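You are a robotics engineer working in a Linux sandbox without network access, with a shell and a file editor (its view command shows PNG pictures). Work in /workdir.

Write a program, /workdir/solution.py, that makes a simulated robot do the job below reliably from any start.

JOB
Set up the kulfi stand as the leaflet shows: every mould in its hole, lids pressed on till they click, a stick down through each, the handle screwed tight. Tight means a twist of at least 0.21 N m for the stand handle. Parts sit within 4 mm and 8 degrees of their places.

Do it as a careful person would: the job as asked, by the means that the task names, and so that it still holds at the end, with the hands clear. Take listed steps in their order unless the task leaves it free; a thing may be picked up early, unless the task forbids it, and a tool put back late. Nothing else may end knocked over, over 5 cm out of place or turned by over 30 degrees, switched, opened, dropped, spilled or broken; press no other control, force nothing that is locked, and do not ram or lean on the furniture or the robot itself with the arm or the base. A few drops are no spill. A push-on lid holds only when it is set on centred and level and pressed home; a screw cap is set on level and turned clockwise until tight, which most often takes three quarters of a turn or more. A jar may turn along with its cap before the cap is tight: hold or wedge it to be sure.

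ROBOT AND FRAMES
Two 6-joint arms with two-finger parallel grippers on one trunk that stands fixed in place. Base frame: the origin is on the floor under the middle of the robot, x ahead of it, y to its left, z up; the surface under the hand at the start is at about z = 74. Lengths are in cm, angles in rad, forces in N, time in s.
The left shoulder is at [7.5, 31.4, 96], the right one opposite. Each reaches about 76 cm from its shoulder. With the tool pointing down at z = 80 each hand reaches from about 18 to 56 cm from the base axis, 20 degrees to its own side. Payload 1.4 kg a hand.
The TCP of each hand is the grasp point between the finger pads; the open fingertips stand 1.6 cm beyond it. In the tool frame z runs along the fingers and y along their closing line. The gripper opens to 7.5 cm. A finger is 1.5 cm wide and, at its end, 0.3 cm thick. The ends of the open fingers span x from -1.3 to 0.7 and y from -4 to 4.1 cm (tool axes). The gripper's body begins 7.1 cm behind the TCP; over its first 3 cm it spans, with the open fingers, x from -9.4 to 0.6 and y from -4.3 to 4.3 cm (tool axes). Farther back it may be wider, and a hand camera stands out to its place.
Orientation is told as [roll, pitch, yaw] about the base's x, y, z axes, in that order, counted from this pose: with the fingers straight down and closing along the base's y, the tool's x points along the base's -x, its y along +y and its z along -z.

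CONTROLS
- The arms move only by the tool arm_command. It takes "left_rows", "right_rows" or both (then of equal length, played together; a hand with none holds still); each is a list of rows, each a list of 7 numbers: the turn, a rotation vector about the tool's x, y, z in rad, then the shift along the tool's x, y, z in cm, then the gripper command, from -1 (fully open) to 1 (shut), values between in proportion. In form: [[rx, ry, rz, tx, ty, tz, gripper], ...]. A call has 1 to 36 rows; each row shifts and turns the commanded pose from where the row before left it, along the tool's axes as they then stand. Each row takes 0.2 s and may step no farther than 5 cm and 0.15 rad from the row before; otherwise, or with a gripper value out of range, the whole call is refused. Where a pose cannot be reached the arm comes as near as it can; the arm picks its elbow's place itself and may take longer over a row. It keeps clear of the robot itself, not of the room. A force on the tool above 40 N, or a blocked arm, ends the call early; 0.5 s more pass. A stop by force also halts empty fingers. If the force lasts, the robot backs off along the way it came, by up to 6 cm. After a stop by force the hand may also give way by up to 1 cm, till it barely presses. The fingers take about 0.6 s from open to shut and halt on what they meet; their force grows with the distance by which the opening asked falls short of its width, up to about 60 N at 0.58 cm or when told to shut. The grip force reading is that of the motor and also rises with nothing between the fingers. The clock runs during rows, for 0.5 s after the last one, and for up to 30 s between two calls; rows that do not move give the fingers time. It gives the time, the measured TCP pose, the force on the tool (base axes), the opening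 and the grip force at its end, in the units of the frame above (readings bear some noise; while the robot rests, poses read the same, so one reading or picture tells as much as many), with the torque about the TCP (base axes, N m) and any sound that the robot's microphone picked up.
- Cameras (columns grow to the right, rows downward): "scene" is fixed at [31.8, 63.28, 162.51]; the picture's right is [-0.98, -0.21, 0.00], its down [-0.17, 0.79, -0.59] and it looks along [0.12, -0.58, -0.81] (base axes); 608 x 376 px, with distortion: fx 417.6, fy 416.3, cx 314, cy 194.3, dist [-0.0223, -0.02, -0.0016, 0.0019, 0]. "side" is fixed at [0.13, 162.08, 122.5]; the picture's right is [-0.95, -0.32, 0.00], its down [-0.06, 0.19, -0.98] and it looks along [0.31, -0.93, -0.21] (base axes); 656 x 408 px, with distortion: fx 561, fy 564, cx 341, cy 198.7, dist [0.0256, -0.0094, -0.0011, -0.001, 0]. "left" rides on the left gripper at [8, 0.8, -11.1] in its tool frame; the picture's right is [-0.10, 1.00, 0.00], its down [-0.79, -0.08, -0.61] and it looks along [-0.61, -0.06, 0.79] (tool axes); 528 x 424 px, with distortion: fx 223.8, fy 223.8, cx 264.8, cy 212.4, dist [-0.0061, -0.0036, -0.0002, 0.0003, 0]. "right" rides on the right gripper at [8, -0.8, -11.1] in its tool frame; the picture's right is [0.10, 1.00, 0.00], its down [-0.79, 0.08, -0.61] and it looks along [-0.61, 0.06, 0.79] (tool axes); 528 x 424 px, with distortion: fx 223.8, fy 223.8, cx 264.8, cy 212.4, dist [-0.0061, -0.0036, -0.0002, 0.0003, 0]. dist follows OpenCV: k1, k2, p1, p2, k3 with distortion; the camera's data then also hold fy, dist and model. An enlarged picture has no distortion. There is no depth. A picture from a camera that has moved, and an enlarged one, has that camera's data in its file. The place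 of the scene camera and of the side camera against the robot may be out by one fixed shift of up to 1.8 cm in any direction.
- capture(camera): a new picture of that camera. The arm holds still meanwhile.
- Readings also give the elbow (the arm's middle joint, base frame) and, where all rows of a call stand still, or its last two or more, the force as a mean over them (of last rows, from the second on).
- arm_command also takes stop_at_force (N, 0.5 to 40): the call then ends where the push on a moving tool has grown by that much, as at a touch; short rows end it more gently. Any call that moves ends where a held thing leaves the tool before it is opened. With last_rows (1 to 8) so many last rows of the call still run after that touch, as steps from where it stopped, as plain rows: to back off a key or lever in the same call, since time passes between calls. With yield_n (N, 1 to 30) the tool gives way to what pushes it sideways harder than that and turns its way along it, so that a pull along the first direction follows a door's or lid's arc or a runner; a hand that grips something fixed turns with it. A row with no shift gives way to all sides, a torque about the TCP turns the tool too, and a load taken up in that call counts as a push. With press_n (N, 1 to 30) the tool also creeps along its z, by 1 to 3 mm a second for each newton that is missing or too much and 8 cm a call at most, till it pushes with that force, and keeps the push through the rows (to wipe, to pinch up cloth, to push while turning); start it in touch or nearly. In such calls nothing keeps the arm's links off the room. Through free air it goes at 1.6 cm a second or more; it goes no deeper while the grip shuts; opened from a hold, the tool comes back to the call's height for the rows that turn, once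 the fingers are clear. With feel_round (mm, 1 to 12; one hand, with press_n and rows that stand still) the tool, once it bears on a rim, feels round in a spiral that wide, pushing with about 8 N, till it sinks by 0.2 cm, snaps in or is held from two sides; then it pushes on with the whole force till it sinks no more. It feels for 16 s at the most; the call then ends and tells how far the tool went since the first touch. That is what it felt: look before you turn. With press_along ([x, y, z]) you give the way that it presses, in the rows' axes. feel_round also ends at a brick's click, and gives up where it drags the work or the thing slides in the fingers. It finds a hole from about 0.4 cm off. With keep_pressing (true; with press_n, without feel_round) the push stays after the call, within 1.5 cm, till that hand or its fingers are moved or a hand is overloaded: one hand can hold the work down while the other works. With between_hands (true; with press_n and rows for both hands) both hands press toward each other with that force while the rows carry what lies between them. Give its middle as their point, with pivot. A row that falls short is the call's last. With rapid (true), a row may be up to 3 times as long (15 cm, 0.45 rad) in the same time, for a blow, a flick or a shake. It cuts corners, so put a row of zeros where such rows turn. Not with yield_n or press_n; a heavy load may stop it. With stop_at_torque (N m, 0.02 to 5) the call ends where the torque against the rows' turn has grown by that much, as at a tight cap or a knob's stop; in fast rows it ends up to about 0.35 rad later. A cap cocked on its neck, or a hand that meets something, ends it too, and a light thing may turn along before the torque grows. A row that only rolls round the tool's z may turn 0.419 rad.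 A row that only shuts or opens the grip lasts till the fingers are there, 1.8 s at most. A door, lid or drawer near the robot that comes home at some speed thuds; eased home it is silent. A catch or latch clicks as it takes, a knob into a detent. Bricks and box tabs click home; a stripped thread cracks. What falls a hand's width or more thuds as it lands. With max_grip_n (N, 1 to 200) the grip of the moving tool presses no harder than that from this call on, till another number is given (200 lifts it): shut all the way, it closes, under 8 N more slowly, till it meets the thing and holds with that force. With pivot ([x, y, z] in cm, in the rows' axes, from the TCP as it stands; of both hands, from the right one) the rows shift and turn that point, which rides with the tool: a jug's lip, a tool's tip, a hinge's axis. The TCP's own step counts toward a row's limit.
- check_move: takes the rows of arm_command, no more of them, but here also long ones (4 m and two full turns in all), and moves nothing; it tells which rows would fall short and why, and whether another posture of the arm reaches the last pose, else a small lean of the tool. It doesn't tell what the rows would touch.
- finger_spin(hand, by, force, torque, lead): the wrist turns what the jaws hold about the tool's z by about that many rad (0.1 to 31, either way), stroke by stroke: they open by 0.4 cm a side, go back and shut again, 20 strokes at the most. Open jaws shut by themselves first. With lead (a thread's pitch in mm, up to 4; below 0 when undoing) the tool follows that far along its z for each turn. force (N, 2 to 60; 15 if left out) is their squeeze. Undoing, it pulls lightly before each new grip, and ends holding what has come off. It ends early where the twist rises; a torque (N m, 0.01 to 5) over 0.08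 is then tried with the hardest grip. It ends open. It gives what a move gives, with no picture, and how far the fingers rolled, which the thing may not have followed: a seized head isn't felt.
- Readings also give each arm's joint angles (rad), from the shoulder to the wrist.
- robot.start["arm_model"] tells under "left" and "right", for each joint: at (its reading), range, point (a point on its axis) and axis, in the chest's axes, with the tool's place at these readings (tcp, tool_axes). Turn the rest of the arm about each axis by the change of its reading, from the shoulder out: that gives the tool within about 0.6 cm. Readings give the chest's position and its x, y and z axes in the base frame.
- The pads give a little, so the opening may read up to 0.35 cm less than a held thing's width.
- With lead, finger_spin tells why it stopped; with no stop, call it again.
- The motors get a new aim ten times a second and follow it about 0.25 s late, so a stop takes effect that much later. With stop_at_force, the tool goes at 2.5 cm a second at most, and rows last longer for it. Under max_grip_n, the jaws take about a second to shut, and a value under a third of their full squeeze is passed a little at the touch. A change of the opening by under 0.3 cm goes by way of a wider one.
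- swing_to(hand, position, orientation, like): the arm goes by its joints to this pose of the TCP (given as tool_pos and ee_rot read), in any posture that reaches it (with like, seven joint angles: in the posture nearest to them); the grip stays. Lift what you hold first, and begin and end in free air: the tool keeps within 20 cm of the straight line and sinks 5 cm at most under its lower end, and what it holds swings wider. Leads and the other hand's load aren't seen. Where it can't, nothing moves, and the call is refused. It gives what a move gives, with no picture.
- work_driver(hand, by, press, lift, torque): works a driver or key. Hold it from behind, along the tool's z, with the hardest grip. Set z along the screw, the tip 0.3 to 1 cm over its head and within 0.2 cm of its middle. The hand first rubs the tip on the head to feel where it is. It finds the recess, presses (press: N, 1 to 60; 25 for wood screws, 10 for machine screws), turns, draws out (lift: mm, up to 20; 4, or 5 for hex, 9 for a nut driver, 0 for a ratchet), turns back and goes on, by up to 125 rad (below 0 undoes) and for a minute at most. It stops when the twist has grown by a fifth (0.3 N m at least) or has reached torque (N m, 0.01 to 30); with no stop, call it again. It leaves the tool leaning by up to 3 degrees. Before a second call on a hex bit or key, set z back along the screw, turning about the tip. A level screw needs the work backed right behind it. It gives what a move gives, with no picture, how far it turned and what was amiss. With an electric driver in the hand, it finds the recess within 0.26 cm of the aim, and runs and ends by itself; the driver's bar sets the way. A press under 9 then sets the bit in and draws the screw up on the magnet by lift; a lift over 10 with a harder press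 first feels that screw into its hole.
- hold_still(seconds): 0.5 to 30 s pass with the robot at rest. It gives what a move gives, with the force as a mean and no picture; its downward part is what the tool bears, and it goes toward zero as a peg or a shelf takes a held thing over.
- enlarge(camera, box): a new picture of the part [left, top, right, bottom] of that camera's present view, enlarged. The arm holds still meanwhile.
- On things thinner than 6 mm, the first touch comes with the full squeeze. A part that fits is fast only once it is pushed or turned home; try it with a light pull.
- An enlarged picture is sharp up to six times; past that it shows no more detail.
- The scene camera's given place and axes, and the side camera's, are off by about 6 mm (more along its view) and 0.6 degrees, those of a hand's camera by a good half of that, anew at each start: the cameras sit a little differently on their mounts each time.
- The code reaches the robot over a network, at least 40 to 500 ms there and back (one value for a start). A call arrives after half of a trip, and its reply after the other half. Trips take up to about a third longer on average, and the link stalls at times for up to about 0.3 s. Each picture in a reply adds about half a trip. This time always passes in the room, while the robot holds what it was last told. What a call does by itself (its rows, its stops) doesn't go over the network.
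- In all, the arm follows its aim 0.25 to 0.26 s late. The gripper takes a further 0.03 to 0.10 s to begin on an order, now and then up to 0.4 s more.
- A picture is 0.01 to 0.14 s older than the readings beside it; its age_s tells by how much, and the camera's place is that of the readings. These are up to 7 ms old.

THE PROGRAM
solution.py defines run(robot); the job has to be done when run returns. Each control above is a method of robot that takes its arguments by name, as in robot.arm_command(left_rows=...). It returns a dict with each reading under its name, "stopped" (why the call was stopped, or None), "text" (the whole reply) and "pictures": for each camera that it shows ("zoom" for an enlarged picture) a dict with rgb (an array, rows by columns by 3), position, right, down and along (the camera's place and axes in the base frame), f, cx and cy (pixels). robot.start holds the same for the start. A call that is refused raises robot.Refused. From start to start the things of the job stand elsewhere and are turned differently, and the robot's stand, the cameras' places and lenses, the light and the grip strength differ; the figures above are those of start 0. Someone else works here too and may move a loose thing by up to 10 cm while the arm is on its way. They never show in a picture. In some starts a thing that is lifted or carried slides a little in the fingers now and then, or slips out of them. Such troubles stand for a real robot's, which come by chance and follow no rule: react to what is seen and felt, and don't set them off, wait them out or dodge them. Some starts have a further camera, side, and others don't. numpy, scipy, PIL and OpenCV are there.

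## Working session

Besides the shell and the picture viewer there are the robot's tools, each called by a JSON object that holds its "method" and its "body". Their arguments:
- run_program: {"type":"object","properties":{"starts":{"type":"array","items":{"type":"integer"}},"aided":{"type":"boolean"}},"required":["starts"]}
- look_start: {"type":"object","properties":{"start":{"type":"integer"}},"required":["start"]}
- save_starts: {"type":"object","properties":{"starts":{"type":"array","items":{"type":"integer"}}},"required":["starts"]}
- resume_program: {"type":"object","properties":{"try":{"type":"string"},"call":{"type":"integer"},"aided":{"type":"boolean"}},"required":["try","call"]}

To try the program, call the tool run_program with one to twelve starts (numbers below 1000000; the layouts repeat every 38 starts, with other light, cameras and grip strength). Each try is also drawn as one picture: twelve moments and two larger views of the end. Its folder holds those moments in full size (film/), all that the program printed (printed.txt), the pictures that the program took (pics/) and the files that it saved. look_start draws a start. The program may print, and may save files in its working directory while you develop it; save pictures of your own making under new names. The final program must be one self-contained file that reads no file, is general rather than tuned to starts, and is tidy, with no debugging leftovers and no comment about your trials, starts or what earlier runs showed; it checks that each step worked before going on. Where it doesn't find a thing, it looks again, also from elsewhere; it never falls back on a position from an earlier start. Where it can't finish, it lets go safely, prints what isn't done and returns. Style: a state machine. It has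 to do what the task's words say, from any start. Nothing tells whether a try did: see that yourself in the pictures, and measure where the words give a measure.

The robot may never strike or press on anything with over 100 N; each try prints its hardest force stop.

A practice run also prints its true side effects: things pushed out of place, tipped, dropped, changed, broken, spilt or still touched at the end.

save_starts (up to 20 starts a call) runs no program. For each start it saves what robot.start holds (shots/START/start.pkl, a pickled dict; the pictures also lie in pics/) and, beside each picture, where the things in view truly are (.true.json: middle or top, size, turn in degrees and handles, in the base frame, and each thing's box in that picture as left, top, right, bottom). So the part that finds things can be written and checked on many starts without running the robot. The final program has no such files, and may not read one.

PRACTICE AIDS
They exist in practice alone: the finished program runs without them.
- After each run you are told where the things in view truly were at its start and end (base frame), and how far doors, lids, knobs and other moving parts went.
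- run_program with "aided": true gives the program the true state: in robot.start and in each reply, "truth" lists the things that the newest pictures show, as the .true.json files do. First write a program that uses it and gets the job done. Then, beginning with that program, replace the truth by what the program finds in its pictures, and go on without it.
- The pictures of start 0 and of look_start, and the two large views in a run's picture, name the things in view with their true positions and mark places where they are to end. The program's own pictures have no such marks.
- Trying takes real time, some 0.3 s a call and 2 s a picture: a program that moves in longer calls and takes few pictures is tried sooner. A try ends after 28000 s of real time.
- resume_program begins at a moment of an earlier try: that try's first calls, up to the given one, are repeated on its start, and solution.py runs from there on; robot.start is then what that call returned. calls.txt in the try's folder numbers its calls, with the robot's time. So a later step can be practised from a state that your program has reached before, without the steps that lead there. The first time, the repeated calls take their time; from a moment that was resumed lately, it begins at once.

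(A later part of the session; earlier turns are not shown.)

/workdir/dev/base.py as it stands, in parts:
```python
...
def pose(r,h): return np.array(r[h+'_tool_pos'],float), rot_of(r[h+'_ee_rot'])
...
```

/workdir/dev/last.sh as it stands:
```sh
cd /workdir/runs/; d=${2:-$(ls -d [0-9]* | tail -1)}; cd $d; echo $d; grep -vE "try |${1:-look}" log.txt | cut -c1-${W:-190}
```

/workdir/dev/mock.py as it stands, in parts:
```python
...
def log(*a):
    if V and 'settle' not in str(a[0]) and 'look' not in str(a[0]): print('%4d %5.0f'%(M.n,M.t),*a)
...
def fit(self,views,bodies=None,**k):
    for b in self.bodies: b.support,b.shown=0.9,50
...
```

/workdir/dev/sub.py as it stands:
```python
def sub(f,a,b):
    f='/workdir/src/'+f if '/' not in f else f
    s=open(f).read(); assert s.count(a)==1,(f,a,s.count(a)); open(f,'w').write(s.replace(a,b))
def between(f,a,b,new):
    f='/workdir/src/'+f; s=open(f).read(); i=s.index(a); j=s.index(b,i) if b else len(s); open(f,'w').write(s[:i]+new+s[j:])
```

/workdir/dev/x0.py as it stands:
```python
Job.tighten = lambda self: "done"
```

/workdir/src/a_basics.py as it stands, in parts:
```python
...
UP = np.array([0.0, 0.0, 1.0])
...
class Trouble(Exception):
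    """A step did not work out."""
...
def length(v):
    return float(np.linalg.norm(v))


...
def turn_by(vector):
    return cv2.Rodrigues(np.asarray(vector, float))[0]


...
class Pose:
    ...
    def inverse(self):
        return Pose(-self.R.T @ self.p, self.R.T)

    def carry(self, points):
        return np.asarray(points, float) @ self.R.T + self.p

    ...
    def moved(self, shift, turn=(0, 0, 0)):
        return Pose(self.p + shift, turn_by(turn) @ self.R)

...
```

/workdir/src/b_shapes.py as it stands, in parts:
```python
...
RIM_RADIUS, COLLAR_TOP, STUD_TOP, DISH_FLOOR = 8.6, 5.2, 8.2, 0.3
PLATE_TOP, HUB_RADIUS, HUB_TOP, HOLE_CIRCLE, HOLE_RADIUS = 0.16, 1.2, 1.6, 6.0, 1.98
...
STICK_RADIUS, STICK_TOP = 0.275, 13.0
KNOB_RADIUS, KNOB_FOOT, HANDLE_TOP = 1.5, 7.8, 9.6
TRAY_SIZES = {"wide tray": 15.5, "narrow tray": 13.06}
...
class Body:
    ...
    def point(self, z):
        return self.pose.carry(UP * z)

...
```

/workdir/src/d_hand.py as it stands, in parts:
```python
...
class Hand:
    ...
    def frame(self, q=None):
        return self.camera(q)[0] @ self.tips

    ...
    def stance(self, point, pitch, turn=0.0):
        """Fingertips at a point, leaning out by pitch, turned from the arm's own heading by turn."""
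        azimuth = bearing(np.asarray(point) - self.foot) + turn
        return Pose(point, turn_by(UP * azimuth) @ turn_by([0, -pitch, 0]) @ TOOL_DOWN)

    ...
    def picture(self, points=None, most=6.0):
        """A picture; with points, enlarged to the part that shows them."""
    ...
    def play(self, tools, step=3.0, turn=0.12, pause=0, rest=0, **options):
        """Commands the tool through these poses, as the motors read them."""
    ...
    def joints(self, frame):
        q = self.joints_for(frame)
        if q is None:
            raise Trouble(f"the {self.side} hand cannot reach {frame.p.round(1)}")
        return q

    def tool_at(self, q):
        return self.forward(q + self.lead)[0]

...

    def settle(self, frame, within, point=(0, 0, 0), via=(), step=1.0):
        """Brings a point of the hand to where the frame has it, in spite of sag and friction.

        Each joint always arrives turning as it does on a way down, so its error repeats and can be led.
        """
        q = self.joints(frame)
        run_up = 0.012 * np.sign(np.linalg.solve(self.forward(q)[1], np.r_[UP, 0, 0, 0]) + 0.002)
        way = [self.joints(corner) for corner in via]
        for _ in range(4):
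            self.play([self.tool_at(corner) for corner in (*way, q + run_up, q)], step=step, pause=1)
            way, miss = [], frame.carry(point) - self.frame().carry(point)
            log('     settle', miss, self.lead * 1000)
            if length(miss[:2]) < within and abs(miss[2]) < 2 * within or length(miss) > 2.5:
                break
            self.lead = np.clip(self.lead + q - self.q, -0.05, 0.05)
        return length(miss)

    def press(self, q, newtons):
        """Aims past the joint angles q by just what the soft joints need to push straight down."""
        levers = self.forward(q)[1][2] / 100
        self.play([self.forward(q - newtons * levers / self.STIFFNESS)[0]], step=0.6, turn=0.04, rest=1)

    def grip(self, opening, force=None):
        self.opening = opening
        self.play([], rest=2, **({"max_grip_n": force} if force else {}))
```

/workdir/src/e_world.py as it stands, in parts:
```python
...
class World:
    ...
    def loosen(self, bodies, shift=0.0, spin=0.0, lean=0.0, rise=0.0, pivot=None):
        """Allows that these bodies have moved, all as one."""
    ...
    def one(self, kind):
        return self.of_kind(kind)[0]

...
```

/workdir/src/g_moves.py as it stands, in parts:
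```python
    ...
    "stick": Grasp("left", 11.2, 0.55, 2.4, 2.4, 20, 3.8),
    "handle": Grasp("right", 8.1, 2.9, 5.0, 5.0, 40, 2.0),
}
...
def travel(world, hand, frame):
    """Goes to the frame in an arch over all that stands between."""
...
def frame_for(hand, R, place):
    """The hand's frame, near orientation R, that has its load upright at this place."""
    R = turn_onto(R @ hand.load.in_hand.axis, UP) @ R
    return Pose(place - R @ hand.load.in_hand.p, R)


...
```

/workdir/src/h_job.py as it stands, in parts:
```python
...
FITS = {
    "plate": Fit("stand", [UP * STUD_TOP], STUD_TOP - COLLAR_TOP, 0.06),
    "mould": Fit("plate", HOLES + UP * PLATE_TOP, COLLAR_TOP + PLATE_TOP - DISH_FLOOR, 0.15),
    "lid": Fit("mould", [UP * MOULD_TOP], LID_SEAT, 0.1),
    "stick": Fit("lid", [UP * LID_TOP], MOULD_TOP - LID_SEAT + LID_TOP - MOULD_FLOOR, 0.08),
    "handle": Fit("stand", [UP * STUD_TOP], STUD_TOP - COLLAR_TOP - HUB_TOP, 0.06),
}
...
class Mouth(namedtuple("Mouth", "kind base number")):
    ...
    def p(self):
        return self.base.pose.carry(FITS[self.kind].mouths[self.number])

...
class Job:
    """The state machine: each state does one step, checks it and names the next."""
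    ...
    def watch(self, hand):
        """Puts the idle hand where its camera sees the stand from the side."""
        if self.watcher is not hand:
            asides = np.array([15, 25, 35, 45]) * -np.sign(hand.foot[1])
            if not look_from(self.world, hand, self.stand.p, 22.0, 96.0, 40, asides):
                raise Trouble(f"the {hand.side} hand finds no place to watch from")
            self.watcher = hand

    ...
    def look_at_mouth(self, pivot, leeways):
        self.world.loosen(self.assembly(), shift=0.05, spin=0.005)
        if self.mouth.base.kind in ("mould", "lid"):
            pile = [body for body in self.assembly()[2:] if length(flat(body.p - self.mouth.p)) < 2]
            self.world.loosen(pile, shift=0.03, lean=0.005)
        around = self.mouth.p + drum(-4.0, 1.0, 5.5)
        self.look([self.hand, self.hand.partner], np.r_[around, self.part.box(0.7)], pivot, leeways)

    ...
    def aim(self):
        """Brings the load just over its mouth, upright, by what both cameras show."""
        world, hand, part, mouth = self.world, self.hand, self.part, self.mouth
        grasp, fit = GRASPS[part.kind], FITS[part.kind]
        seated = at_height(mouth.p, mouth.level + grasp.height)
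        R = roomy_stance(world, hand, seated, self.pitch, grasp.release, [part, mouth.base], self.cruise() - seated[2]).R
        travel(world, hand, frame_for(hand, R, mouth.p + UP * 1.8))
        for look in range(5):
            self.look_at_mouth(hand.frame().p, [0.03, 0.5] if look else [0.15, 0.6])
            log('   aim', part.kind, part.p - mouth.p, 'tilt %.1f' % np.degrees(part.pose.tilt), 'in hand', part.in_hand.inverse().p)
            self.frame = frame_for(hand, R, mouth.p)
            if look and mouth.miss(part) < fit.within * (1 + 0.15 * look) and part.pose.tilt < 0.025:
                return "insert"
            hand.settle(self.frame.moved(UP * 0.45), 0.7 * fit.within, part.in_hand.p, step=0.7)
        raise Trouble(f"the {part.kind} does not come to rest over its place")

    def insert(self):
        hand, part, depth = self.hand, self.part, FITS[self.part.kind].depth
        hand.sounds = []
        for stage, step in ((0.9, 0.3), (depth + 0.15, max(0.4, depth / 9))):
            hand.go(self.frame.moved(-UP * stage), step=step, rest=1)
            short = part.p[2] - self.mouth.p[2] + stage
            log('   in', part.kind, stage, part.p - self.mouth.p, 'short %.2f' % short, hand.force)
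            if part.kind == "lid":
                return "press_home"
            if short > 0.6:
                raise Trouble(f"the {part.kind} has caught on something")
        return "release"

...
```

{"method": "run_program", "body": {"starts": [12], "aided": true}}

```text
start 12: the program ran to its end; ended at 333 s after 281 calls; force stops 0; side effects: none; picture: runs/020_start12/film.png
truly, at the start (base frame, cm): kulfi stand middle [52.2, 4.2, 78.1], turned -90.0 degrees; holder plate middle [52.5, -28.9, 76.0], turned -75.0 degrees; kulfi mould middle [36.5, 40.2, 79.6], turned -90.0 degrees; kulfi mould middle [36.5, 32.0, 79.6], turned -90.0 degrees; kulfi mould middle [36.5, 23.8, 79.6], turned -90.0 degrees; kulfi mould middle [45.0, 40.2, 79.6], turned -90.0 degrees; kulfi mould middle [45.0, 32.0, 79.6], turned -90.0 degrees; kulfi mould middle [45.0, 23.8, 79.6], turned -90.0 degrees; bamboo stick middle [54.3, 42.2, 81.7], turned -90.0 degrees; bamboo stick middle [54.7, 38.0, 81.7], turned -90.0 degrees; bamboo stick middle [54.5, 34.0, 81.7], turned -90.0 degrees; bamboo stick middle [54.5, 30.0, 81.7], turned -90.0 degrees; bamboo stick middle [54.3, 26.0, 81.7], turned -90.0 degrees; bamboo stick middle [54.3, 22.2, 81.7], turned -90.0 degrees; mould lid middle [34.6, -11.6, 76.2], turned -89.0 degrees; mould lid middle [34.7, -19.4, 76.2], turned -89.0 degrees
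truly, at the end (base frame, cm): kulfi stand middle [52.2, 4.2, 78.1], turned -90.0 degrees; holder plate middle [52.5, -28.9, 76.0], turned -75.0 degrees; kulfi mould middle [36.5, 40.2, 79.6], turned -90.0 degrees; kulfi mould middle [36.5, 32.0, 79.6], turned -90.0 degrees; kulfi mould middle [36.5, 23.8, 79.6], turned -90.0 degrees; kulfi mould middle [45.0, 40.2, 79.6], turned -90.0 degrees; kulfi mould middle [45.0, 32.0, 79.6], turned -90.0 degrees; kulfi mould middle [45.0, 23.8, 79.6], turned -90.0 degrees; bamboo stick middle [54.3, 42.2, 81.7], turned -90.0 degrees; bamboo stick middle [54.7, 38.0, 81.7], turned -90.0 degrees; bamboo stick middle [54.5, 34.0, 81.7], turned -90.0 degrees; bamboo stick middle [54.5, 30.0, 81.7], turned -90.0 degrees; bamboo stick middle [54.3, 26.0, 81.7], turned -90.0 degrees; bamboo stick middle [54.3, 22.2, 81.7], turned -90.0 degrees; mould lid middle [34.6, -11.6, 76.2], turned -89.0 degrees; mould lid middle [34.7, -19.4, 76.2], turned -89.0 degrees
```

```bash
cd /workdir; bash dev/last.sh | cut -c13-
```

```text
== STATE survey
left plain 0.03/0.07 0.03/0.06 0.07/0.06 0.13/-0.00 0.07/-0.19 down 0.09/-0.16 t 5.7
left plain 0.08/-0.31 0.03/-0.09 0.05/0.09 0.06/0.16 0.04/0.11 down 0.17/-0.22 t 5.7
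left plain 0.18/-0.08 0.11/0.17 0.05/0.05 0.05/0.05 0.07/0.05 down 0.26/-0.37 t 5.5
left plain 0.09/-0.13 0.09/-0.04 0.03/0.10 0.03/0.03 0.08/0.11 down 0.04/0.04 t 5.7
left plain 0.10/-0.11 0.13/0.03 0.16/-0.07 0.03/0.09 0.11/0.07 down 0.14/0.01 t 5.8
left half 0.13/0.00 0.11/0.02 0.05/0.00 0.10/0.07 0.05/-0.06 down 0.08/-0.14 t 6.1
left half 0.09/-0.27 0.10/0.09 0.10/0.08 0.07/0.03 0.06/0.02 down 0.06/-0.11 t 5.7
left half 0.07/-0.14 0.04/-0.00 0.04/-0.00 0.03/0.05 0.00/0.02 down 0.13/-0.00 t 5.8
left half 0.09/0.09 0.09/0.09 0.09/0.09 0.09/0.07 0.09/-0.08 down 0.15/-0.35 t 5.9
left half 0.08/-0.25 0.09/-0.16 0.08/0.06 0.02/0.04 0.01/0.03 down 0.07/0.03 t 5.8
left slowup 0.09/-0.18 0.09/-0.05 0.06/0.02 0.14/0.13 0.05/-0.17 down 0.04/-0.03 t 10.8
left slowup 0.09/-0.17 0.10/-0.02 0.07/0.10 0.06/-0.02 0.04/-0.02 down 0.08/-0.13 t 10.3
left slowup 0.25/-0.15 0.09/-0.07 0.09/-0.07 0.13/0.25 0.05/-0.15 down 0.03/0.13 t 10.7
left slowup 0.11/-0.14 0.20/0.17 0.09/-0.24 0.02/0.08 0.07/0.03 down 0.10/-0.16 t 10.1
left slowup 0.16/0.11 0.10/0.16 0.11/-0.11 0.08/-0.03 0.04/0.10 down 0.07/-0.15 t 10.4
left kick 0.17/-0.13 0.07/0.04 0.09/0.04 0.13/0.05 0.11/-0.23 down 0.13/-0.14 t 6.0
left kick 0.20/-0.08 0.08/0.11 0.17/0.00 0.03/0.12 0.07/0.01 down 0.08/-0.47 t 5.9
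left kick 0.17/-0.14 0.03/0.09 0.11/0.07 0.08/0.01 0.22/-0.03 down 0.18/0.17 t 5.8
left kick 0.09/-0.15 0.10/0.09 0.13/0.02 0.07/-0.04 0.10/0.32 down 0.05/-0.13 t 5.4
left kick 0.07/-0.04 0.04/0.12 0.07/-0.07 0.08/-0.02 0.02/-0.05 down 0.10/-0.01 t 5.7
right plain 0.07/0.06 0.12/0.14 0.16/-0.01 0.08/0.06 0.09/-0.17 down 0.01/-0.02 t 5.6
right plain 0.07/-0.04 0.06/0.13 0.12/0.11 0.20/-0.34 0.02/0.19 down 0.10/-0.11 t 5.7
right plain 0.06/0.23 0.04/0.08 0.01/-0.14 0.04/-0.25 0.03/-0.01 down 0.03/-0.07 t 6.1
right plain 0.11/0.19 0.13/0.09 0.08/0.04 0.07/-0.23 0.08/0.07 down 0.08/-0.33 t 5.5
right plain 0.06/0.22 0.05/-0.02 0.06/-0.03 0.20/0.04 0.07/0.10 down 0.12/-0.32 t 5.7
right half 0.21/0.21 0.03/0.09 0.10/0.19 0.05/0.06 0.05/-0.09 down 0.10/-0.14 t 6.0
right half 0.14/0.24 0.12/0.14 0.05/0.01 0.05/0.02 0.04/-0.16 down 0.10/-0.29 t 5.9
right half 0.06/0.09 0.06/0.15 0.01/0.13 0.01/0.04 0.04/0.03 down 0.08/0.04 t 6.0
right half 0.14/0.23 0.12/0.24 0.09/0.07 0.10/0.07 0.06/-0.37 down 0.14/0.10 t 5.9
right half 0.04/0.12 0.11/0.17 0.09/-0.00 0.05/0.03 0.04/-0.02 down 0.06/-0.08 t 5.8
right slowup 0.09/0.22 0.14/0.08 0.13/-0.01 0.05/0.09 0.03/-0.13 down 0.06/0.06 t 10.5
right slowup 0.09/0.34 0.08/-0.15 0.17/0.09 0.23/-0.01 0.05/0.03 down 0.13/0.22 t 10.5
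right slowup 0.20/0.39 0.09/0.02 0.19/0.09 0.12/-0.06 0.14/0.05 down 0.08/-0.07 t 10.5
right slowup 0.18/0.37 0.06/-0.00 0.07/-0.03 0.11/0.02 0.03/0.06 down 0.02/-0.11 t 10.3
right slowup 0.17/0.24 0.04/0.24 0.05/-0.21 0.09/0.19 0.02/-0.03 down 0.06/-0.06 t 10.5
right kick 0.36/0.51 0.11/0.01 0.16/-0.18 0.03/0.01 0.13/-0.08 down 0.14/-0.07 t 6.3
right kick 0.26/0.22 0.19/0.23 0.10/0.02 0.16/-0.02 0.08/-0.05 down 0.20/-0.37 t 5.9
right kick 0.37/-0.16 0.08/0.26 0.11/0.04 0.10/-0.05 0.04/-0.20 down 0.14/0.16 t 5.7
right kick 0.22/0.08 0.14/0.24 0.13/0.02 0.17/-0.04 0.10/-0.16 down 0.15/-0.04 t 6.4
right kick 0.21/0.45 0.15/-0.01 0.19/-0.05 0.15/-0.24 0.05/0.03 down 0.18/0.28 t 5.7
== STATE done
```

```bash
cd /workdir && python - <<'E'
import sys; sys.path.insert(0,'dev')
from sub import *
between('d_hand.py','    def settle(','    def press(','''    def settle(self, frame, within, point=(0, 0, 0), via=(), step=1.0):
        """Leads the soft joints until a point of the hand is where the frame has it; gives what is left."""
        q = self.joints(frame)
        way = [self.joints(corner) for corner in via]
        for _ in range(7):
            self.play([self.tool_at(corner) for corner in (*way, q)], step=step)
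            way, miss = [], frame.carry(point) - self.frame().carry(point)
            log('     settle', miss, self.lead * 1000)
            if length(miss[:2]) < within and abs(miss[2]) < max(within, 0.15) or length(miss) > 2.5:
                break
            self.lead = np.clip(self.lead + 0.65 * (q - self.q), -0.04, 0.04)
        return length(miss)

    def roll(self, angle, pace, **options):
        """Turns the wrist alone; clockwise from above while the fingers point down."""
        halves = [self.command @ Pose(R=turn_by(UP * angle * share)) for share in (0.5, 1.0)]
        return self.play(halves, turn=pace, **options)

''')
between('h_job.py','        for look in range(5):','    def insert(','''        for look in range(5):
            self.look_at_mouth(hand.frame().p, [0.03, 0.5] if look else [0.15, 0.6])
            log('   aim', part.kind, part.p - mouth.p, 'tilt %.1f' % np.degrees(part.pose.tilt), 'in hand', part.in_hand.inverse().p)
            self.frame = frame_for(hand, R, mouth.p)
            near = look and mouth.miss(part) < 0.3 and part.pose.tilt < 0.03
            if not near or mouth.miss(part) > fit.within:
                hand.settle(self.frame.moved(UP * 0.4), fit.within if near else 0.2, part.in_hand.p, step=0.7)
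            if near:
                return "insert"
        raise Trouble(f"the {part.kind} does not come to rest over its place")

''')
sub('h_job.py','STUD_TOP - COLLAR_TOP - HUB_TOP, 0.06','THREAD_START, 0.06')
sub('h_job.py','DISH_FLOOR, 0.15','DISH_FLOOR, 0.2')
sub('h_job.py','MOULD_FLOOR, 0.08','MOULD_FLOOR, 0.06')
sub('h_job.py','for stage, step in ((0.9, 0.3), (depth + 0.15, max(0.4, depth / 9))):','for stage, step in ((0.9, 0.3), (depth + 0.15, max(0.4, depth / 9)))[:1 + (depth > 1)]:')
sub('h_job.py','short = part.p[2] - self.mouth.p[2] + stage','short = part.p[2] - self.mouth.p[2] + min(stage, depth)')
sub('h_job.py','if short > 0.6:','if short > 0.45:')
sub('b_shapes.py','KNOB_RADIUS, KNOB_FOOT, HANDLE_TOP = 1.5, 7.8, 9.6','THREAD_START, KNOB_RADIUS, KNOB_FOOT, HANDLE_TOP = 0.57, 1.5, 7.8, 9.6')
sub('g_moves.py','8.1, 2.9, 5.0, 5.0, 40, 2.0','8.1, 2.9, 5.0, 5.0, 40, 2.6')
E
cat > dev/x1.py <<'E'
for _k in ("mould", "lid", "stick"): del FITS[_k]
def tighten(self):
    world, hand, stand, handle = self.world, self.left, self.stand, self.part
    self.hand = hand
    self.watch(self.right)
    knob = lambda turn: hand.stance(handle.point(8.0), 0.0, turn)
    hand.opening = 4.6
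    travel(world, hand, knob(1.8).moved(UP * 3.2))
    tr = lambda: [(t['yaw'], t['centre'][:2]) for t in SPY[0].truth if 'stand' in t['name'] or 'plate' in t['name']]
    for k in range(14):
        world.loosen([world.one("plate")], spin=0.05)
        world.loosen([handle], rise=0.1)
        self.look_at_mouth(handle.p, [0.03])
        log('stroke', k, handle.p - self.mouth.p, 'hand', hand.frame().p - handle.point(8.0), tr())
        hand.settle(knob(1.8), 0.1)
        hand.grip(0.0, 20)
        log('  grip', hand.width, hand.force, hand.torque)
        hand.play([hand.command.moved(-UP * 0.3)])
        for piece in range(2):
            reply = hand.roll(1.8, 0.3, stop_at_torque=0.15)
            log('  roll', hand.q[5].round(3), hand.width, hand.force, hand.torque, hand.reading.p)
            if reply['stopped']: break
        if reply['stopped']:
            for i in range(16):
                if i == 8:
                    hand.picture(); log(tr()); turned = hand.q.copy(); hand.press(hand.q, 15)
                hand.roll(0.025, 0.02, rest=1)
                log('  slow', hand.q[5].round(3), hand.width, hand.force, hand.torque)
                if hand.torque[2] > 0.7: break
            hand.picture(); log(tr())
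            hand.play([hand.reading]); hand.grip(4.6)
            world.loosen([world.one("plate")], spin=0.2)
            self.look_at_mouth(handle.p, [0.2]); log('end', handle.p - self.mouth.p)
            break
        hand.grip(4.6)
        hand.roll(-3.6, 0.41)
    return "done"
Job.tighten = tighten
E
OMP_NUM_THREADS=1 python dev/mock.py 12 x0.py; OMP_NUM_THREADS=1 python dev/mock.py 12 x1.py 2>&1 | tail -3; python dev/build.py x1.py
```

```text
12 calls 373 pics 143 time 414 due None
12 calls 173 pics 45 time 203 due None
1452 lines
```

{"method": "run_program", "body": {"starts": [5,21], "aided": true}}

```text
start 5: the program ran to its end; ended at 283 s after 222 calls; force stops 0; side effects: none; picture: runs/021_start5/film.png
truly, at the start (base frame, cm): kulfi stand middle [47.2, 7.3, 78.1], turned -84.0 degrees; holder plate middle [51.8, -27.6, 76.0], turned -78.0 degrees; kulfi mould middle [34.9, 40.7, 79.6], turned -92.0 degrees; kulfi mould middle [34.6, 32.5, 79.6], turned -92.0 degrees; kulfi mould middle [34.2, 24.3, 79.6], turned -92.0 degrees; kulfi mould middle [43.4, 40.3, 79.6], turned -92.0 degrees; kulfi mould middle [43.1, 32.1, 79.6], turned -92.0 degrees; kulfi mould middle [42.7, 23.9, 79.6], turned -92.0 degrees; bamboo stick middle [52.8, 41.9, 81.7], turned -92.0 degrees; bamboo stick middle [52.9, 37.7, 81.7], turned -92.0 degrees; bamboo stick middle [52.7, 33.7, 81.7], turned -92.0 degrees; bamboo stick middle [52.5, 29.7, 81.7], turned -92.0 degrees; bamboo stick middle [52.1, 25.7, 81.7], turned -92.0 degrees; bamboo stick middle [52.0, 21.9, 81.7], turned -92.0 degrees; mould lid middle [35.0, -9.2, 76.2], turned -92.0 degrees; mould lid middle [34.7, -17.0, 76.2], turned -92.0 degrees
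truly, at the end (base frame, cm): kulfi stand middle [37.5, 6.8, 78.1], turned 174.0 degrees; holder plate middle [37.6, 6.8, 80.0], turned -133.0 degrees; kulfi mould middle [34.9, 40.7, 79.6], turned -92.0 degrees; kulfi mould middle [34.6, 32.5, 79.6], turned -92.0 degrees; kulfi mould middle [34.2, 24.3, 79.6], turned -92.0 degrees; kulfi mould middle [43.4, 40.3, 79.6], turned -92.0 degrees; kulfi mould middle [43.1, 32.1, 79.6], turned -92.0 degrees; kulfi mould middle [42.7, 23.9, 79.6], turned -92.0 degrees; bamboo stick middle [52.8, 41.9, 81.7], turned -92.0 degrees; bamboo stick middle [52.9, 37.7, 81.7], turned -92.0 degrees; bamboo stick middle [52.7, 33.7, 81.7], turned -92.0 degrees; bamboo stick middle [52.5, 29.7, 81.7], turned -92.0 degrees; bamboo stick middle [52.1, 25.7, 81.7], turned -92.0 degrees; bamboo stick middle [52.0, 21.9, 81.7], turned -92.0 degrees; mould lid middle [35.0, -9.2, 76.2], turned -92.0 degrees; mould lid middle [34.7, -17.0, 76.2], turned -92.0 degrees

start 21: the program ran to its end; ended at 363 s after 247 calls; force stops 0; side effects: none; picture: runs/021_start21/film.png
truly, at the start (base frame, cm): kulfi stand middle [49.1, 7.0, 78.1], turned -82.0 degrees; holder plate middle [50.3, -28.6, 76.0], turned -75.0 degrees; kulfi mould middle [36.0, 41.1, 79.6], turned -93.0 degrees; kulfi mould middle [35.5, 33.0, 79.6], turned -93.0 degrees; kulfi mould middle [35.0, 24.8, 79.6], turned -93.0 degrees; kulfi mould middle [44.5, 40.7, 79.6], turned -93.0 degrees; kulfi mould middle [44.0, 32.5, 79.6], turned -93.0 degrees; kulfi mould middle [43.5, 24.3, 79.6], turned -93.0 degrees; bamboo stick middle [53.9, 42.1, 81.7], turned -93.0 degrees; bamboo stick middle [54.0, 37.9, 81.7], turned -93.0 degrees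; bamboo stick middle [53.6, 33.9, 81.7], turned -93.0 degrees; bamboo stick middle [53.4, 29.9, 81.7], turned -93.0 degrees; bamboo stick middle [53.0, 25.9, 81.7], turned -93.0 degrees; bamboo stick middle [52.7, 22.1, 81.7], turned -93.0 degrees; mould lid middle [32.4, -11.3, 76.2], turned -89.0 degrees; mould lid middle [32.6, -19.1, 76.2], turned -89.0 degrees
truly, at the end (base frame, cm): kulfi stand middle [37.8, 5.6, 78.1], turned -59.0 degrees; holder plate middle [37.7, 5.6, 80.0], turned -1.0 degrees; kulfi mould middle [36.0, 41.1, 79.6], turned -93.0 degrees; kulfi mould middle [35.5, 33.0, 79.6], turned -93.0 degrees; kulfi mould middle [35.0, 24.8, 79.6], turned -93.0 degrees; kulfi mould middle [44.5, 40.7, 79.6], turned -93.0 degrees; kulfi mould middle [44.0, 32.5, 79.6], turned -93.0 degrees; kulfi mould middle [43.5, 24.3, 79.6], turned -93.0 degrees; bamboo stick middle [53.9, 42.1, 81.7], turned -93.0 degrees; bamboo stick middle [54.0, 37.9, 81.7], turned -93.0 degrees; bamboo stick middle [53.6, 33.9, 81.7], turned -93.0 degrees; bamboo stick middle [53.4, 29.9, 81.7], turned -93.0 degrees; bamboo stick middle [53.0, 25.9, 81.7], turned -93.0 degrees; bamboo stick middle [52.7, 22.1, 81.7], turned -93.0 degrees; mould lid middle [32.4, -11.3, 76.2], turned -89.0 degrees; mould lid middle [32.6, -19.1, 76.2], turned -89.0 degrees
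insert: the plate has caught on something
tighten: the handle is not where it should be
tighten: the handle is not where it should be
```

```bash
cd /workdir; W=170 bash dev/last.sh "look|STATE|settle" 021_start5 | sed -n '/choose plate/,$p' | cut -c6-
```

```text
  43.3 choose plate [ 52.1  -27.15  75.22] right 14.0
  55.2    grip plate 2.33 35.3
  59.8    aim plate [-0.26 -0.46  1.05] tilt 1.3 in hand [-0.1   0.05  0.45]
  65.6    aim plate [-0.05 -0.07  0.33] tilt 0.1 in hand [-0.1   0.05  0.45]
  70.3    in plate 0.9 [-0.01 -0.05 -0.6 ] short 0.30 [ 4.9  6.4 -2.6]
  72.3    in plate 3.149999999999999 [-0.    0.05 -2.67] short 0.33 [-0.1 -0.3 -0.7]
  74.9 seated plate [ 0.04 -0.02  0.12] miss 0.04 tilt 0.1
  74.9 choose handle [58.62 -9.84 75.19] right 29.000000000000004
  83.4    grip handle 2.8 34.8
  87.7    aim handle [-0.37 -0.65  0.97] tilt 1.9 in hand [-0.09 -0.01  7.77]
  92.6    aim handle [0.09 0.01 0.42] tilt 0.2 in hand [-0.09 -0.01  7.76]
  97.3    in handle 0.9 [-0.03 -0.01 -0.55] short 0.02 [ 1.7 -0.5 -1.1]
  99.9 seated handle [ 0.03 -0.07  0.02] miss 0.08 tilt 0.1
 107.5 stroke 0 [ 0.03 -0.07 -0.53] hand [0.31 0.39 3.27] [(-83.0, [37.2, 6.7]), (-31.0, [37.2, 6.7])]
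 112.6   grip 2.8 [0.4 0.5 0.7] [-0.05 -0.1   0.05]
 115.8   roll 0.031 2.8 [ 3.7 -3.3  1.9] [ 0.11 -0.17  0.07] [36.97  6.55 91.17]
 118.0   roll -1.651 2.83 [0.7 0.  2. ] [-0.08 -0.15  0.07] [36.95  6.76 90.94]
 121.7 stroke 1 [ 0.02 -0.08 -0.58] hand [-0.14 -0.03 -0.54] [(-83.0, [37.2, 6.7]), (-31.0, [37.2, 6.7])]
 127.3   grip 2.85 [ 1.1 -1.  -0.1] [0.11 0.01 0.03]
 130.6   roll 0.039 2.85 [-1.4 -0.3 -0.3] [-0.05 -0.03  0.07] [37.08  6.66 91.21]
 132.8   roll -1.647 2.85 [ 5.  -4.1  1.9] [0.08 0.15 0.03] [36.98  6.78 91.01]
 136.5 stroke 2 [ 0.02 -0.08 -0.64] hand [ 0.15  0.17 -0.26] [(-84.0, [37.2, 6.7]), (-31.0, [37.2, 6.7])]
 141.0   grip 2.83 [ 6.8 -2.7  1.3] [ 0.09  0.13 -0.01]
 144.2   roll 0.031 2.83 [-3.   2.1  0.6] [0.04 0.1  0.08] [37.01  6.54 91.28]
 146.3   roll -1.651 2.85 [ 5.6 -4.9  1.5] [0.12 0.22 0.1 ] [36.9   6.7  91.12]
 150.1 stroke 3 [ 0.02 -0.08 -0.71] hand [ 0.06 -0.01 -0.12] [(-84.0, [37.2, 6.7]), (-31.0, [37.2, 6.7])]
 153.9   grip 2.85 [ 1.5 -0.5 -0.4] [0.06 0.03 0.02]
 156.9   roll 0.034 2.85 [-9.   6.4 -0.5] [-0.11 -0.09  0.07] [36.88  6.62 91.01]
 158.9   roll -1.642 2.85 [ 0.3  0.3 -0.4] [-0.21 -0.17  0.08] [37.06  6.79 90.82]
 162.7 stroke 4 [ 0.02 -0.08 -0.77] hand [ 0.06 -0.08 -0.08] [(-84.0, [37.2, 6.7]), (-31.0, [37.2, 6.7])]
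 167.1   grip 2.83 [ 1.7 -0.9  1.4] [ 0.09 -0.03  0.  ]
 170.6   roll 0.041 2.8 [-3.9  2.5 -0.8] [0.   0.01 0.06] [37.01  6.61 91.13]
 172.4   roll -1.645 2.8 [-3.4  3.3  1. ] [-0.05 -0.02  0.08] [37.04  6.81 90.92]
 176.2 stroke 5 [ 0.02 -0.08 -0.85] hand [ 0.09  0.03 -0.06] [(-84.0, [37.3, 6.7]), (-32.0, [37.3, 6.8])]
 180.1   grip 2.8 [-0.3 -0.9  0.1] [-0.01 -0.08  0.04]
 183.5   roll 0.037 2.8 [ 6.  -3.4  0.5] [0.02 0.08 0.07] [37.01  6.6  91.1 ]
 185.2   roll -1.641 2.8 [ 1.8 -1.6 -0.4] [-0.18 -0.1   0.09] [37.04  6.79 90.86]
 189.0 stroke 6 [ 0.02 -0.08 -0.91] hand [ 0.05 -0.04 -0.02] [(-84.0, [37.3, 6.7]), (-32.0, [37.3, 6.8])]
 192.8   grip 2.8 [-2.5  1.5 -0.2] [-0.05 -0.2   0.04]
 195.4   roll 0.037 2.8 [-5.7  2.5  0.4] [0.05 0.03 0.11] [37.05  6.86 91.04]
 197.2   roll -1.649 2.8 [-3.5  4.6 -0.4] [-0.22 -0.09  0.1 ] [37.16  6.89 90.85]
 201.1 stroke 7 [ 0.02 -0.08 -0.99] hand [ 0.11  0.05 -0.05] [(-84.0, [37.3, 6.7]), (-32.0, [37.3, 6.8])]
 204.8   grip 2.8 [-1.7  0.  -0.1] [-0.1  -0.14  0.05]
 207.7   roll 0.039 2.8 [ 2.2 -2.1  1.6] [ 0.03 -0.06  0.11] [37.06  6.63 90.98]
 209.5   roll -1.649 2.8 [ 5.3 -4.4  1.4] [0.1  0.19 0.05] [37.09  6.87 90.79]
 213.3 stroke 8 [ 0.02 -0.08 -1.06] hand [ 0.15  0.07 -0.  ] [(-84.0, [37.3, 6.7]), (-32.0, [37.3, 6.8])]
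 217.0   grip 2.85 [ 1.2 -0.8 -0.5] [-0.05 -0.05  0.05]
 219.9   roll 0.04 2.85 [-1.7  2.1  0.3] [0.04 0.03 0.08] [37.06  6.64 90.8 ]
 221.7   roll -1.645 2.85 [ 3.  -2.5 -0.2] [-0.34 -0.12  0.06] [37.1   6.82 90.61]
 225.7 stroke 9 [ 0.03 -0.07 -1.14] hand [ 0.03 -0.01 -0.11] [(-84.0, [37.3, 6.7]), (-32.0, [37.3, 6.8])]
 229.4   grip 2.83 [-2.2  0.3  0.9] [-0.02 -0.16  0.03]
 232.4   roll 0.036 2.83 [-6.7  6.  -1. ] [-0.08 -0.02  0.08] [37.02  6.66 90.86]
 234.3   roll -1.652 2.83 [ 4.7 -3.7  1. ] [0.04 0.15 0.03] [37.16  6.87 90.69]
 238.1 stroke 10 [ 0.02 -0.07 -1.2 ] hand [ 0.17  0.05 -0.1 ] [(-84.0, [37.3, 6.7]), (-32.0, [37.3, 6.8])]
 241.8   grip 2.85 [ 1.1 -1.1  0.7] [ 0.03  0.02 -0.04]
 245.2   roll 0.04 2.85 [-7.4  3.7  0.6] [ 0.03 -0.09  0.08] [37.14  6.66 90.57]
 247.7   roll -1.638 2.83 [-3.7  3.   0.3] [-0.19 -0.02  0.18] [37.28  6.72 90.41]
 251.5 stroke 11 [ 0.   -0.03 -1.24] hand [-0.04  0.1  -0.07] [(-173.0, [37.5, 6.6]), (-121.0, [37.6, 6.6])]
 257.6   grip 2.8 [-0.6  0.   0.2] [-0.05 -0.11  0.03]
 259.3    [arm_command] stopped=stopped in row 2 (left hand): the torque grew by the amount asked; the commanded pose is now the measured one ['stopped in row 2 (lef
 259.3   roll 1.577 2.8 [ 2.  -1.4 -0.7] [ 0.01 -0.13 -0.1 ] [37.62  6.66 90.84]
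 260.5   slow 1.572 2.8 [-2.8  1.5  0.3] [-0.11 -0.1   0.11]
 261.7   slow 1.556 2.8 [-0.6 -0.4  0.5] [0.18 0.13 0.13]
 262.9   slow 1.532 2.8 [-0.6  0.  -0.6] [0.14 0.19 0.13]
 264.1   slow 1.501 2.8 [-2.3  0.2 -0.2] [-0.07  0.04  0.1 ]
 265.3   slow 1.48 2.8 [-0.1 -0.5  0.2] [0.12 0.17 0.11]
 266.5   slow 1.458 2.8 [-0.1 -0.5  0.5] [0.16 0.11 0.1 ]
 267.7   slow 1.431 2.8 [ 2.1 -0.9  0.8] [-0.03  0.1   0.1 ]
 268.9   slow 1.407 2.8 [-2.5  0.7 -0.5] [0.04 0.12 0.14]
 268.9 [(174.0, [37.5, 6.8]), (-133.0, [37.5, 6.8])]
 272.5   slow 1.407 2.8 [-0.1 -0.5 14. ] [ 0.08 -0.07  0.11]
 273.7   slow 1.385 2.8 [-0.7 -0.2 13.9] [0.08 0.   0.15]
 274.9   slow 1.363 2.8 [-3.   1.8 14. ] [ 0.12 -0.04  0.18]
 276.1   slow 1.341 2.8 [-1.7  0.  12.9] [0.07 0.02 0.16]
 277.3   slow 1.32 2.8 [-0.4 -1.2 13.3] [ 0.11 -0.02  0.26]
 278.5   slow 1.292 2.8 [ 1.5 -1.8 13.8] [ 0.07 -0.02  0.22]
 279.6   slow 1.272 2.8 [-1.9  0.  13. ] [ 0.11 -0.07  0.26]
 280.8   slow 1.25 2.8 [ 1.5 -0.6 13.9] [0.14 0.03 0.27]
 280.8 [(174.0, [37.5, 6.8]), (-133.0, [37.5, 6.8])]
 283.2 end [-0.05 -0.11 -1.28]
```

```bash
cd /workdir && W=150 bash dev/last.sh "STATE|roll|grip 2|slow" 021_start21 | sed -n '/choose plate/,$p' | grep -v "settle.*\] \[" | head -64; grep -A14 "aim plate" runs/021_start21/log.txt | grep settle | head -12 | cut -c1-50
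```

```text
  30   47.1 choose plate [ 49.68 -28.63  75.22] right 14.0
  33   53.1    look ['right'] plate 0.98 pla:0.98 wid:0.94 han:0.66
  36   58.4    grip plate 2.3 32.8
  40   63.9    look ['right', 'left'] plate 0.88 lid:0.86 lid:0.65 lid:0.82 lid:0.78 pla:0.88 wid:0.95 sta:0.85 han:0.83 nar:0.83 mou:0.48
  40   63.9    aim plate [-0.08 -0.42  0.82] tilt 0.5 in hand [-0.05  0.04  0.59]
  48   70.7    look ['right', 'left'] plate 0.87 lid:0.86 lid:0.78 lid:0.81 pla:0.87 wid:0.96 sta:0.85 han:0.74 nar:0.82 mou:0.54
  48   70.7    aim plate [ 0.01 -0.08  0.29] tilt 0.1 in hand [-0.05  0.04  0.59]
  50   74.5    in plate 0.9 [-0.   -0.01 -0.33] short 0.57 [ 0.3  0.8 -0.1]
  50   74.5 TROUBLE insert the plate has caught on something
  54   77.1    look ['right', 'left'] plate 0.88 lid:0.85 lid:0.78 lid:0.59 pla:0.88 wid:0.95 sta:0.87 han:0.88 nar:0.86 mou:0.39
  54   77.1    aim plate [-0.02 -0.11  1.63] tilt 0.2 in hand [-0.05  0.04  0.59]
  59   81.2    look ['right', 'left'] plate 0.87 lid:0.86 lid:0.77 lid:0.81 pla:0.87 wid:0.96 sta:0.84 han:0.79 nar:0.85 mou:0.51
  59   81.2    aim plate [-0.02 -0.03  0.45] tilt 0.0 in hand [-0.05  0.04  0.59]
  60   84.0    in plate 0.9 [-0.    0.02 -0.69] short 0.21 [-0.5 -0.2  0.2]
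  61   86.2    in plate 3.149999999999999 [ 0.03  0.01 -2.85] short 0.15 [-0.1 -0.2 -0.1]
  65   89.0    look ['right', 'left'] plate 0.81 lid:0.71 lid:0.87 lid:0.78 lid:0.86 pla:0.81 wid:0.96 sta:0.54 han:0.64 nar:0.87 mou:0.34
  65   89.0 seated plate [ 0.02 -0.02  0.17] miss 0.04 tilt 0.2
  65   89.0 choose handle [ 55.36 -10.95  75.19] right 20.0
  67   92.8    look ['right'] handle 0.80 wid:0.96 han:0.80
  70   97.6    grip handle 2.81 34.5
  74  102.0    look ['right', 'left'] handle 0.69 lid:0.65 lid:0.68 lid:0.75 lid:0.84 lid:0.84 lid:0.82 pla:0.86 wid:0.95 sta:0.55 han:0.69 nar:0.90 m
  74  102.0    aim handle [-0.34 -0.12  1.11] tilt 1.2 in hand [-0.07 -0.04  8.14]
  80  107.0    look ['right', 'left'] handle 0.70 lid:0.63 lid:0.73 lid:0.84 lid:0.87 lid:0.86 lid:0.87 pla:0.87 wid:0.97 sta:0.35 han:0.70 nar:0.90 m
  80  107.0    aim handle [0.03 0.1  0.3 ] tilt 0.1 in hand [-0.08 -0.04  8.14]
  84  112.7    in handle 0.9 [ 0.01  0.06 -0.58] short -0.01 [ 0.4 -0.6 -0.2]
  88  115.6    look ['right', 'left'] handle 0.69 lid:0.66 lid:0.70 lid:0.86 lid:0.86 lid:0.85 lid:0.84 pla:0.87 wid:0.96 han:0.69 nar:0.85 mou:0.50 m
  88  115.6 seated handle [ 0.02 -0.06  0.06] miss 0.07 tilt 0.5
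  92  123.7    look ['left', 'right'] handle 0.68 pla:0.83 han:0.68 nar:0.90 mou:0.79 mou:0.59 mou:0.56 mou:0.78 mou:0.73 sti:0.60 sti:0.61 sti:0.59 s
  92  123.7 stroke 0 [ 0.02 -0.07 -0.48] hand [0.44 0.26 3.33] [(-81.0, [36.9, 5.8]), (-23.0, [36.9, 5.9])]
 102  139.5    look ['left', 'right'] handle 0.68 pla:0.83 han:0.68 nar:0.90 mou:0.65 mou:0.60 mou:0.57 mou:0.73 mou:0.81 sti:0.61 sti:0.63 sti:0.59 s
 102  139.5 stroke 1 [ 0.02 -0.09 -0.53] hand [-0.04 -0.2  -0.49] [(-81.0, [36.9, 5.8]), (-23.0, [36.9, 5.9])]
 112  155.5    look ['left', 'right'] handle 0.68 pla:0.84 han:0.68 nar:0.90 mou:0.56 mou:0.63 mou:0.78 mou:0.74 mou:0.75 sti:0.61 sti:0.62 sti:0.59 s
 112  155.5 stroke 2 [ 0.02 -0.1  -0.61] hand [ 0.12 -0.11 -0.17] [(-81.0, [37.0, 5.8]), (-23.0, [37.0, 5.9])]
 122  171.3    look ['left', 'right'] handle 0.70 pla:0.85 han:0.70 nar:0.90 mou:0.68 mou:0.63 mou:0.79 mou:0.75 mou:0.80 sti:0.64 sti:0.59 sti:0.57 s
 122  171.3 stroke 3 [ 0.03 -0.1  -0.68] hand [ 0.08  0.04 -0.11] [(-81.0, [37.0, 5.8]), (-23.0, [37.0, 5.9])]
 131  186.1    look ['left', 'right'] handle 0.70 pla:0.85 han:0.70 nar:0.90 mou:0.68 mou:0.62 mou:0.74 mou:0.75 mou:0.79 sti:0.64 sti:0.58 sti:0.57 s
 131  186.1 stroke 4 [ 0.03 -0.1  -0.76] hand [ 0.18  0.02 -0.17] [(-81.0, [37.0, 5.8]), (-23.0, [37.0, 5.8])]
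 140  200.1    look ['left', 'right'] handle 0.70 pla:0.85 han:0.70 nar:0.91 mou:0.70 mou:0.62 mou:0.73 mou:0.75 mou:0.82 sti:0.63 sti:0.57 sti:0.56 s
 140  200.1 stroke 5 [ 0.03 -0.1  -0.84] hand [ 0.15 -0.01 -0.14] [(-81.0, [37.1, 5.8]), (-23.0, [37.1, 5.8])]
 149  213.8    look ['left', 'right'] handle 0.69 pla:0.85 han:0.69 nar:0.90 mou:0.71 mou:0.65 mou:0.72 mou:0.74 mou:0.83 sti:0.63 sti:0.57 sti:0.56 s
 149  213.8 stroke 6 [ 0.04 -0.1  -0.92] hand [ 0.17 -0.04 -0.11] [(-81.0, [37.1, 5.8]), (-23.0, [37.1, 5.8])]
 158  227.8    look ['left', 'right'] handle 0.72 pla:0.85 han:0.72 nar:0.90 mou:0.71 mou:0.63 mou:0.75 mou:0.74 mou:0.80 sti:0.63 sti:0.56 sti:0.56 s
 158  227.8 stroke 7 [ 0.04 -0.1  -0.98] hand [ 0.18 -0.09 -0.12] [(-81.0, [37.1, 5.8]), (-23.0, [37.1, 5.8])]
 167  242.2    look ['left', 'right'] handle 0.72 pla:0.85 han:0.72 nar:0.91 mou:0.72 mou:0.63 mou:0.73 mou:0.73 mou:0.70 sti:0.60 sti:0.54 sti:0.54 s
 167  242.2 stroke 8 [ 0.04 -0.1  -1.05] hand [ 0.15 -0.05 -0.1 ] [(-81.0, [37.1, 5.8]), (-23.0, [37.1, 5.8])]
 176  256.8    look ['left', 'right'] handle 0.70 pla:0.84 han:0.70 nar:0.91 mou:0.72 mou:0.64 mou:0.74 mou:0.75 mou:0.67 sti:0.61 sti:0.54 sti:0.54 s
 176  256.8 stroke 9 [ 0.04 -0.1  -1.12] hand [ 0.23  0.02 -0.11] [(-81.0, [37.2, 5.8]), (-23.0, [37.2, 5.8])]
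 185  270.7    look ['left', 'right'] handle 0.73 pla:0.83 han:0.73 nar:0.91 mou:0.70 mou:0.64 mou:0.73 mou:0.78 mou:0.65 sti:0.59 sti:0.51 sti:0.53 s
 185  270.7 stroke 10 [ 0.04 -0.1  -1.18] hand [ 0.19  0.02 -0.07] [(-81.0, [37.2, 5.7]), (-23.0, [37.2, 5.8])]
 194  285.5    look ['left', 'right'] handle 0.44 pla:0.21 han:0.44 nar:0.89 mou:0.56 mou:0.65 mou:0.75 mou:0.78 mou:0.69 sti:0.63 sti:0.54 sti:0.56 s
 194  285.5 stroke 11 [ 0.04 -0.11 -1.15] hand [-0.09  0.24 -0.35] [(-159.0, [37.6, 5.7]), (-101.0, [37.6, 5.7])]
 206  302.9    look ['left', 'right'] handle 0.21 pla:0.04 han:0.21 nar:0.90 mou:0.51 mou:0.67 mou:0.77 mou:0.79 sti:0.59 sti:0.50 sti:0.53 sti:0.60 s
 206  302.9 TROUBLE tighten the handle is not where it should be
 212  313.5    look ['left', 'right'] handle 0.27 pla:0.17 han:0.27 nar:0.89 mou:0.53 mou:0.66 mou:0.74 mou:0.76 mou:0.82 sti:0.59 sti:0.50 sti:0.53 s
 212  313.5 TROUBLE tighten the handle is not where it should be
 218  325.1    look ['left', 'right'] handle 0.32 pla:0.25 han:0.32 nar:0.90 mou:0.52 mou:0.64 mou:0.75 mou:0.76 mou:0.84 sti:0.59 sti:0.50 sti:0.53 s
 218  325.1 stroke 0 [-0.04 -0.09 -1.14] hand [0.06 0.25 3.21] [(21.0, [37.9, 5.6]), (79.0, [37.8, 5.6])]
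 224  335.9    [arm_command] stopped=stopped in row 5 (left hand): the torque grew by the amount asked; the commanded pose is now the measured one ['s
 233  346.4 [(-59.0, [37.8, 5.6]), (-1.0, [37.7, 5.6])]
 243  359.6 [(-59.0, [37.8, 5.6]), (-1.0, [37.7, 5.6])]
 247  362.3    look ['left', 'right'] handle 0.50 lid:0.13 pla:0.24 wid:0.79 han:0.50 nar:0.91 mou:0.55 mou:0.66 mou:0.54 mou:0.85 mou:0.83 sti:0.54 s
 247  362.3 end [ 0.08 -0.09 -1.31]
  41   66.0      settle [0.11 0.37 0.25] [-1.22  5
  42   66.9      settle [0.04 0.2  0.22] [-0.12  5
  43   67.8      settle [-0.02  0.1   0.46] [ 1.17
  44   68.7      settle [0.06 0.05 0.55] [ 2.09 -7
  45   69.6      settle [0.1  0.07 0.4 ] [  2.39 -
  46   70.7      settle [ 0.05 -0.04  0.05] [  1.7
  49   72.5      settle [0.05 0.03 0.13] [  1.79 -
  55   79.4      settle [-0.04 -0.09 -0.44] [  1.7
  56   80.3      settle [-0.06 -0.11 -0.34] [  1.9
  57   81.2      settle [ 0.01 -0.01  0.01] [ 1.89
  68   95.0      settle [-0.11  0.11 -0.42] [0. 0.
  69   95.9      settle [ 0.02  0.08 -0.02] [ 0.78
```

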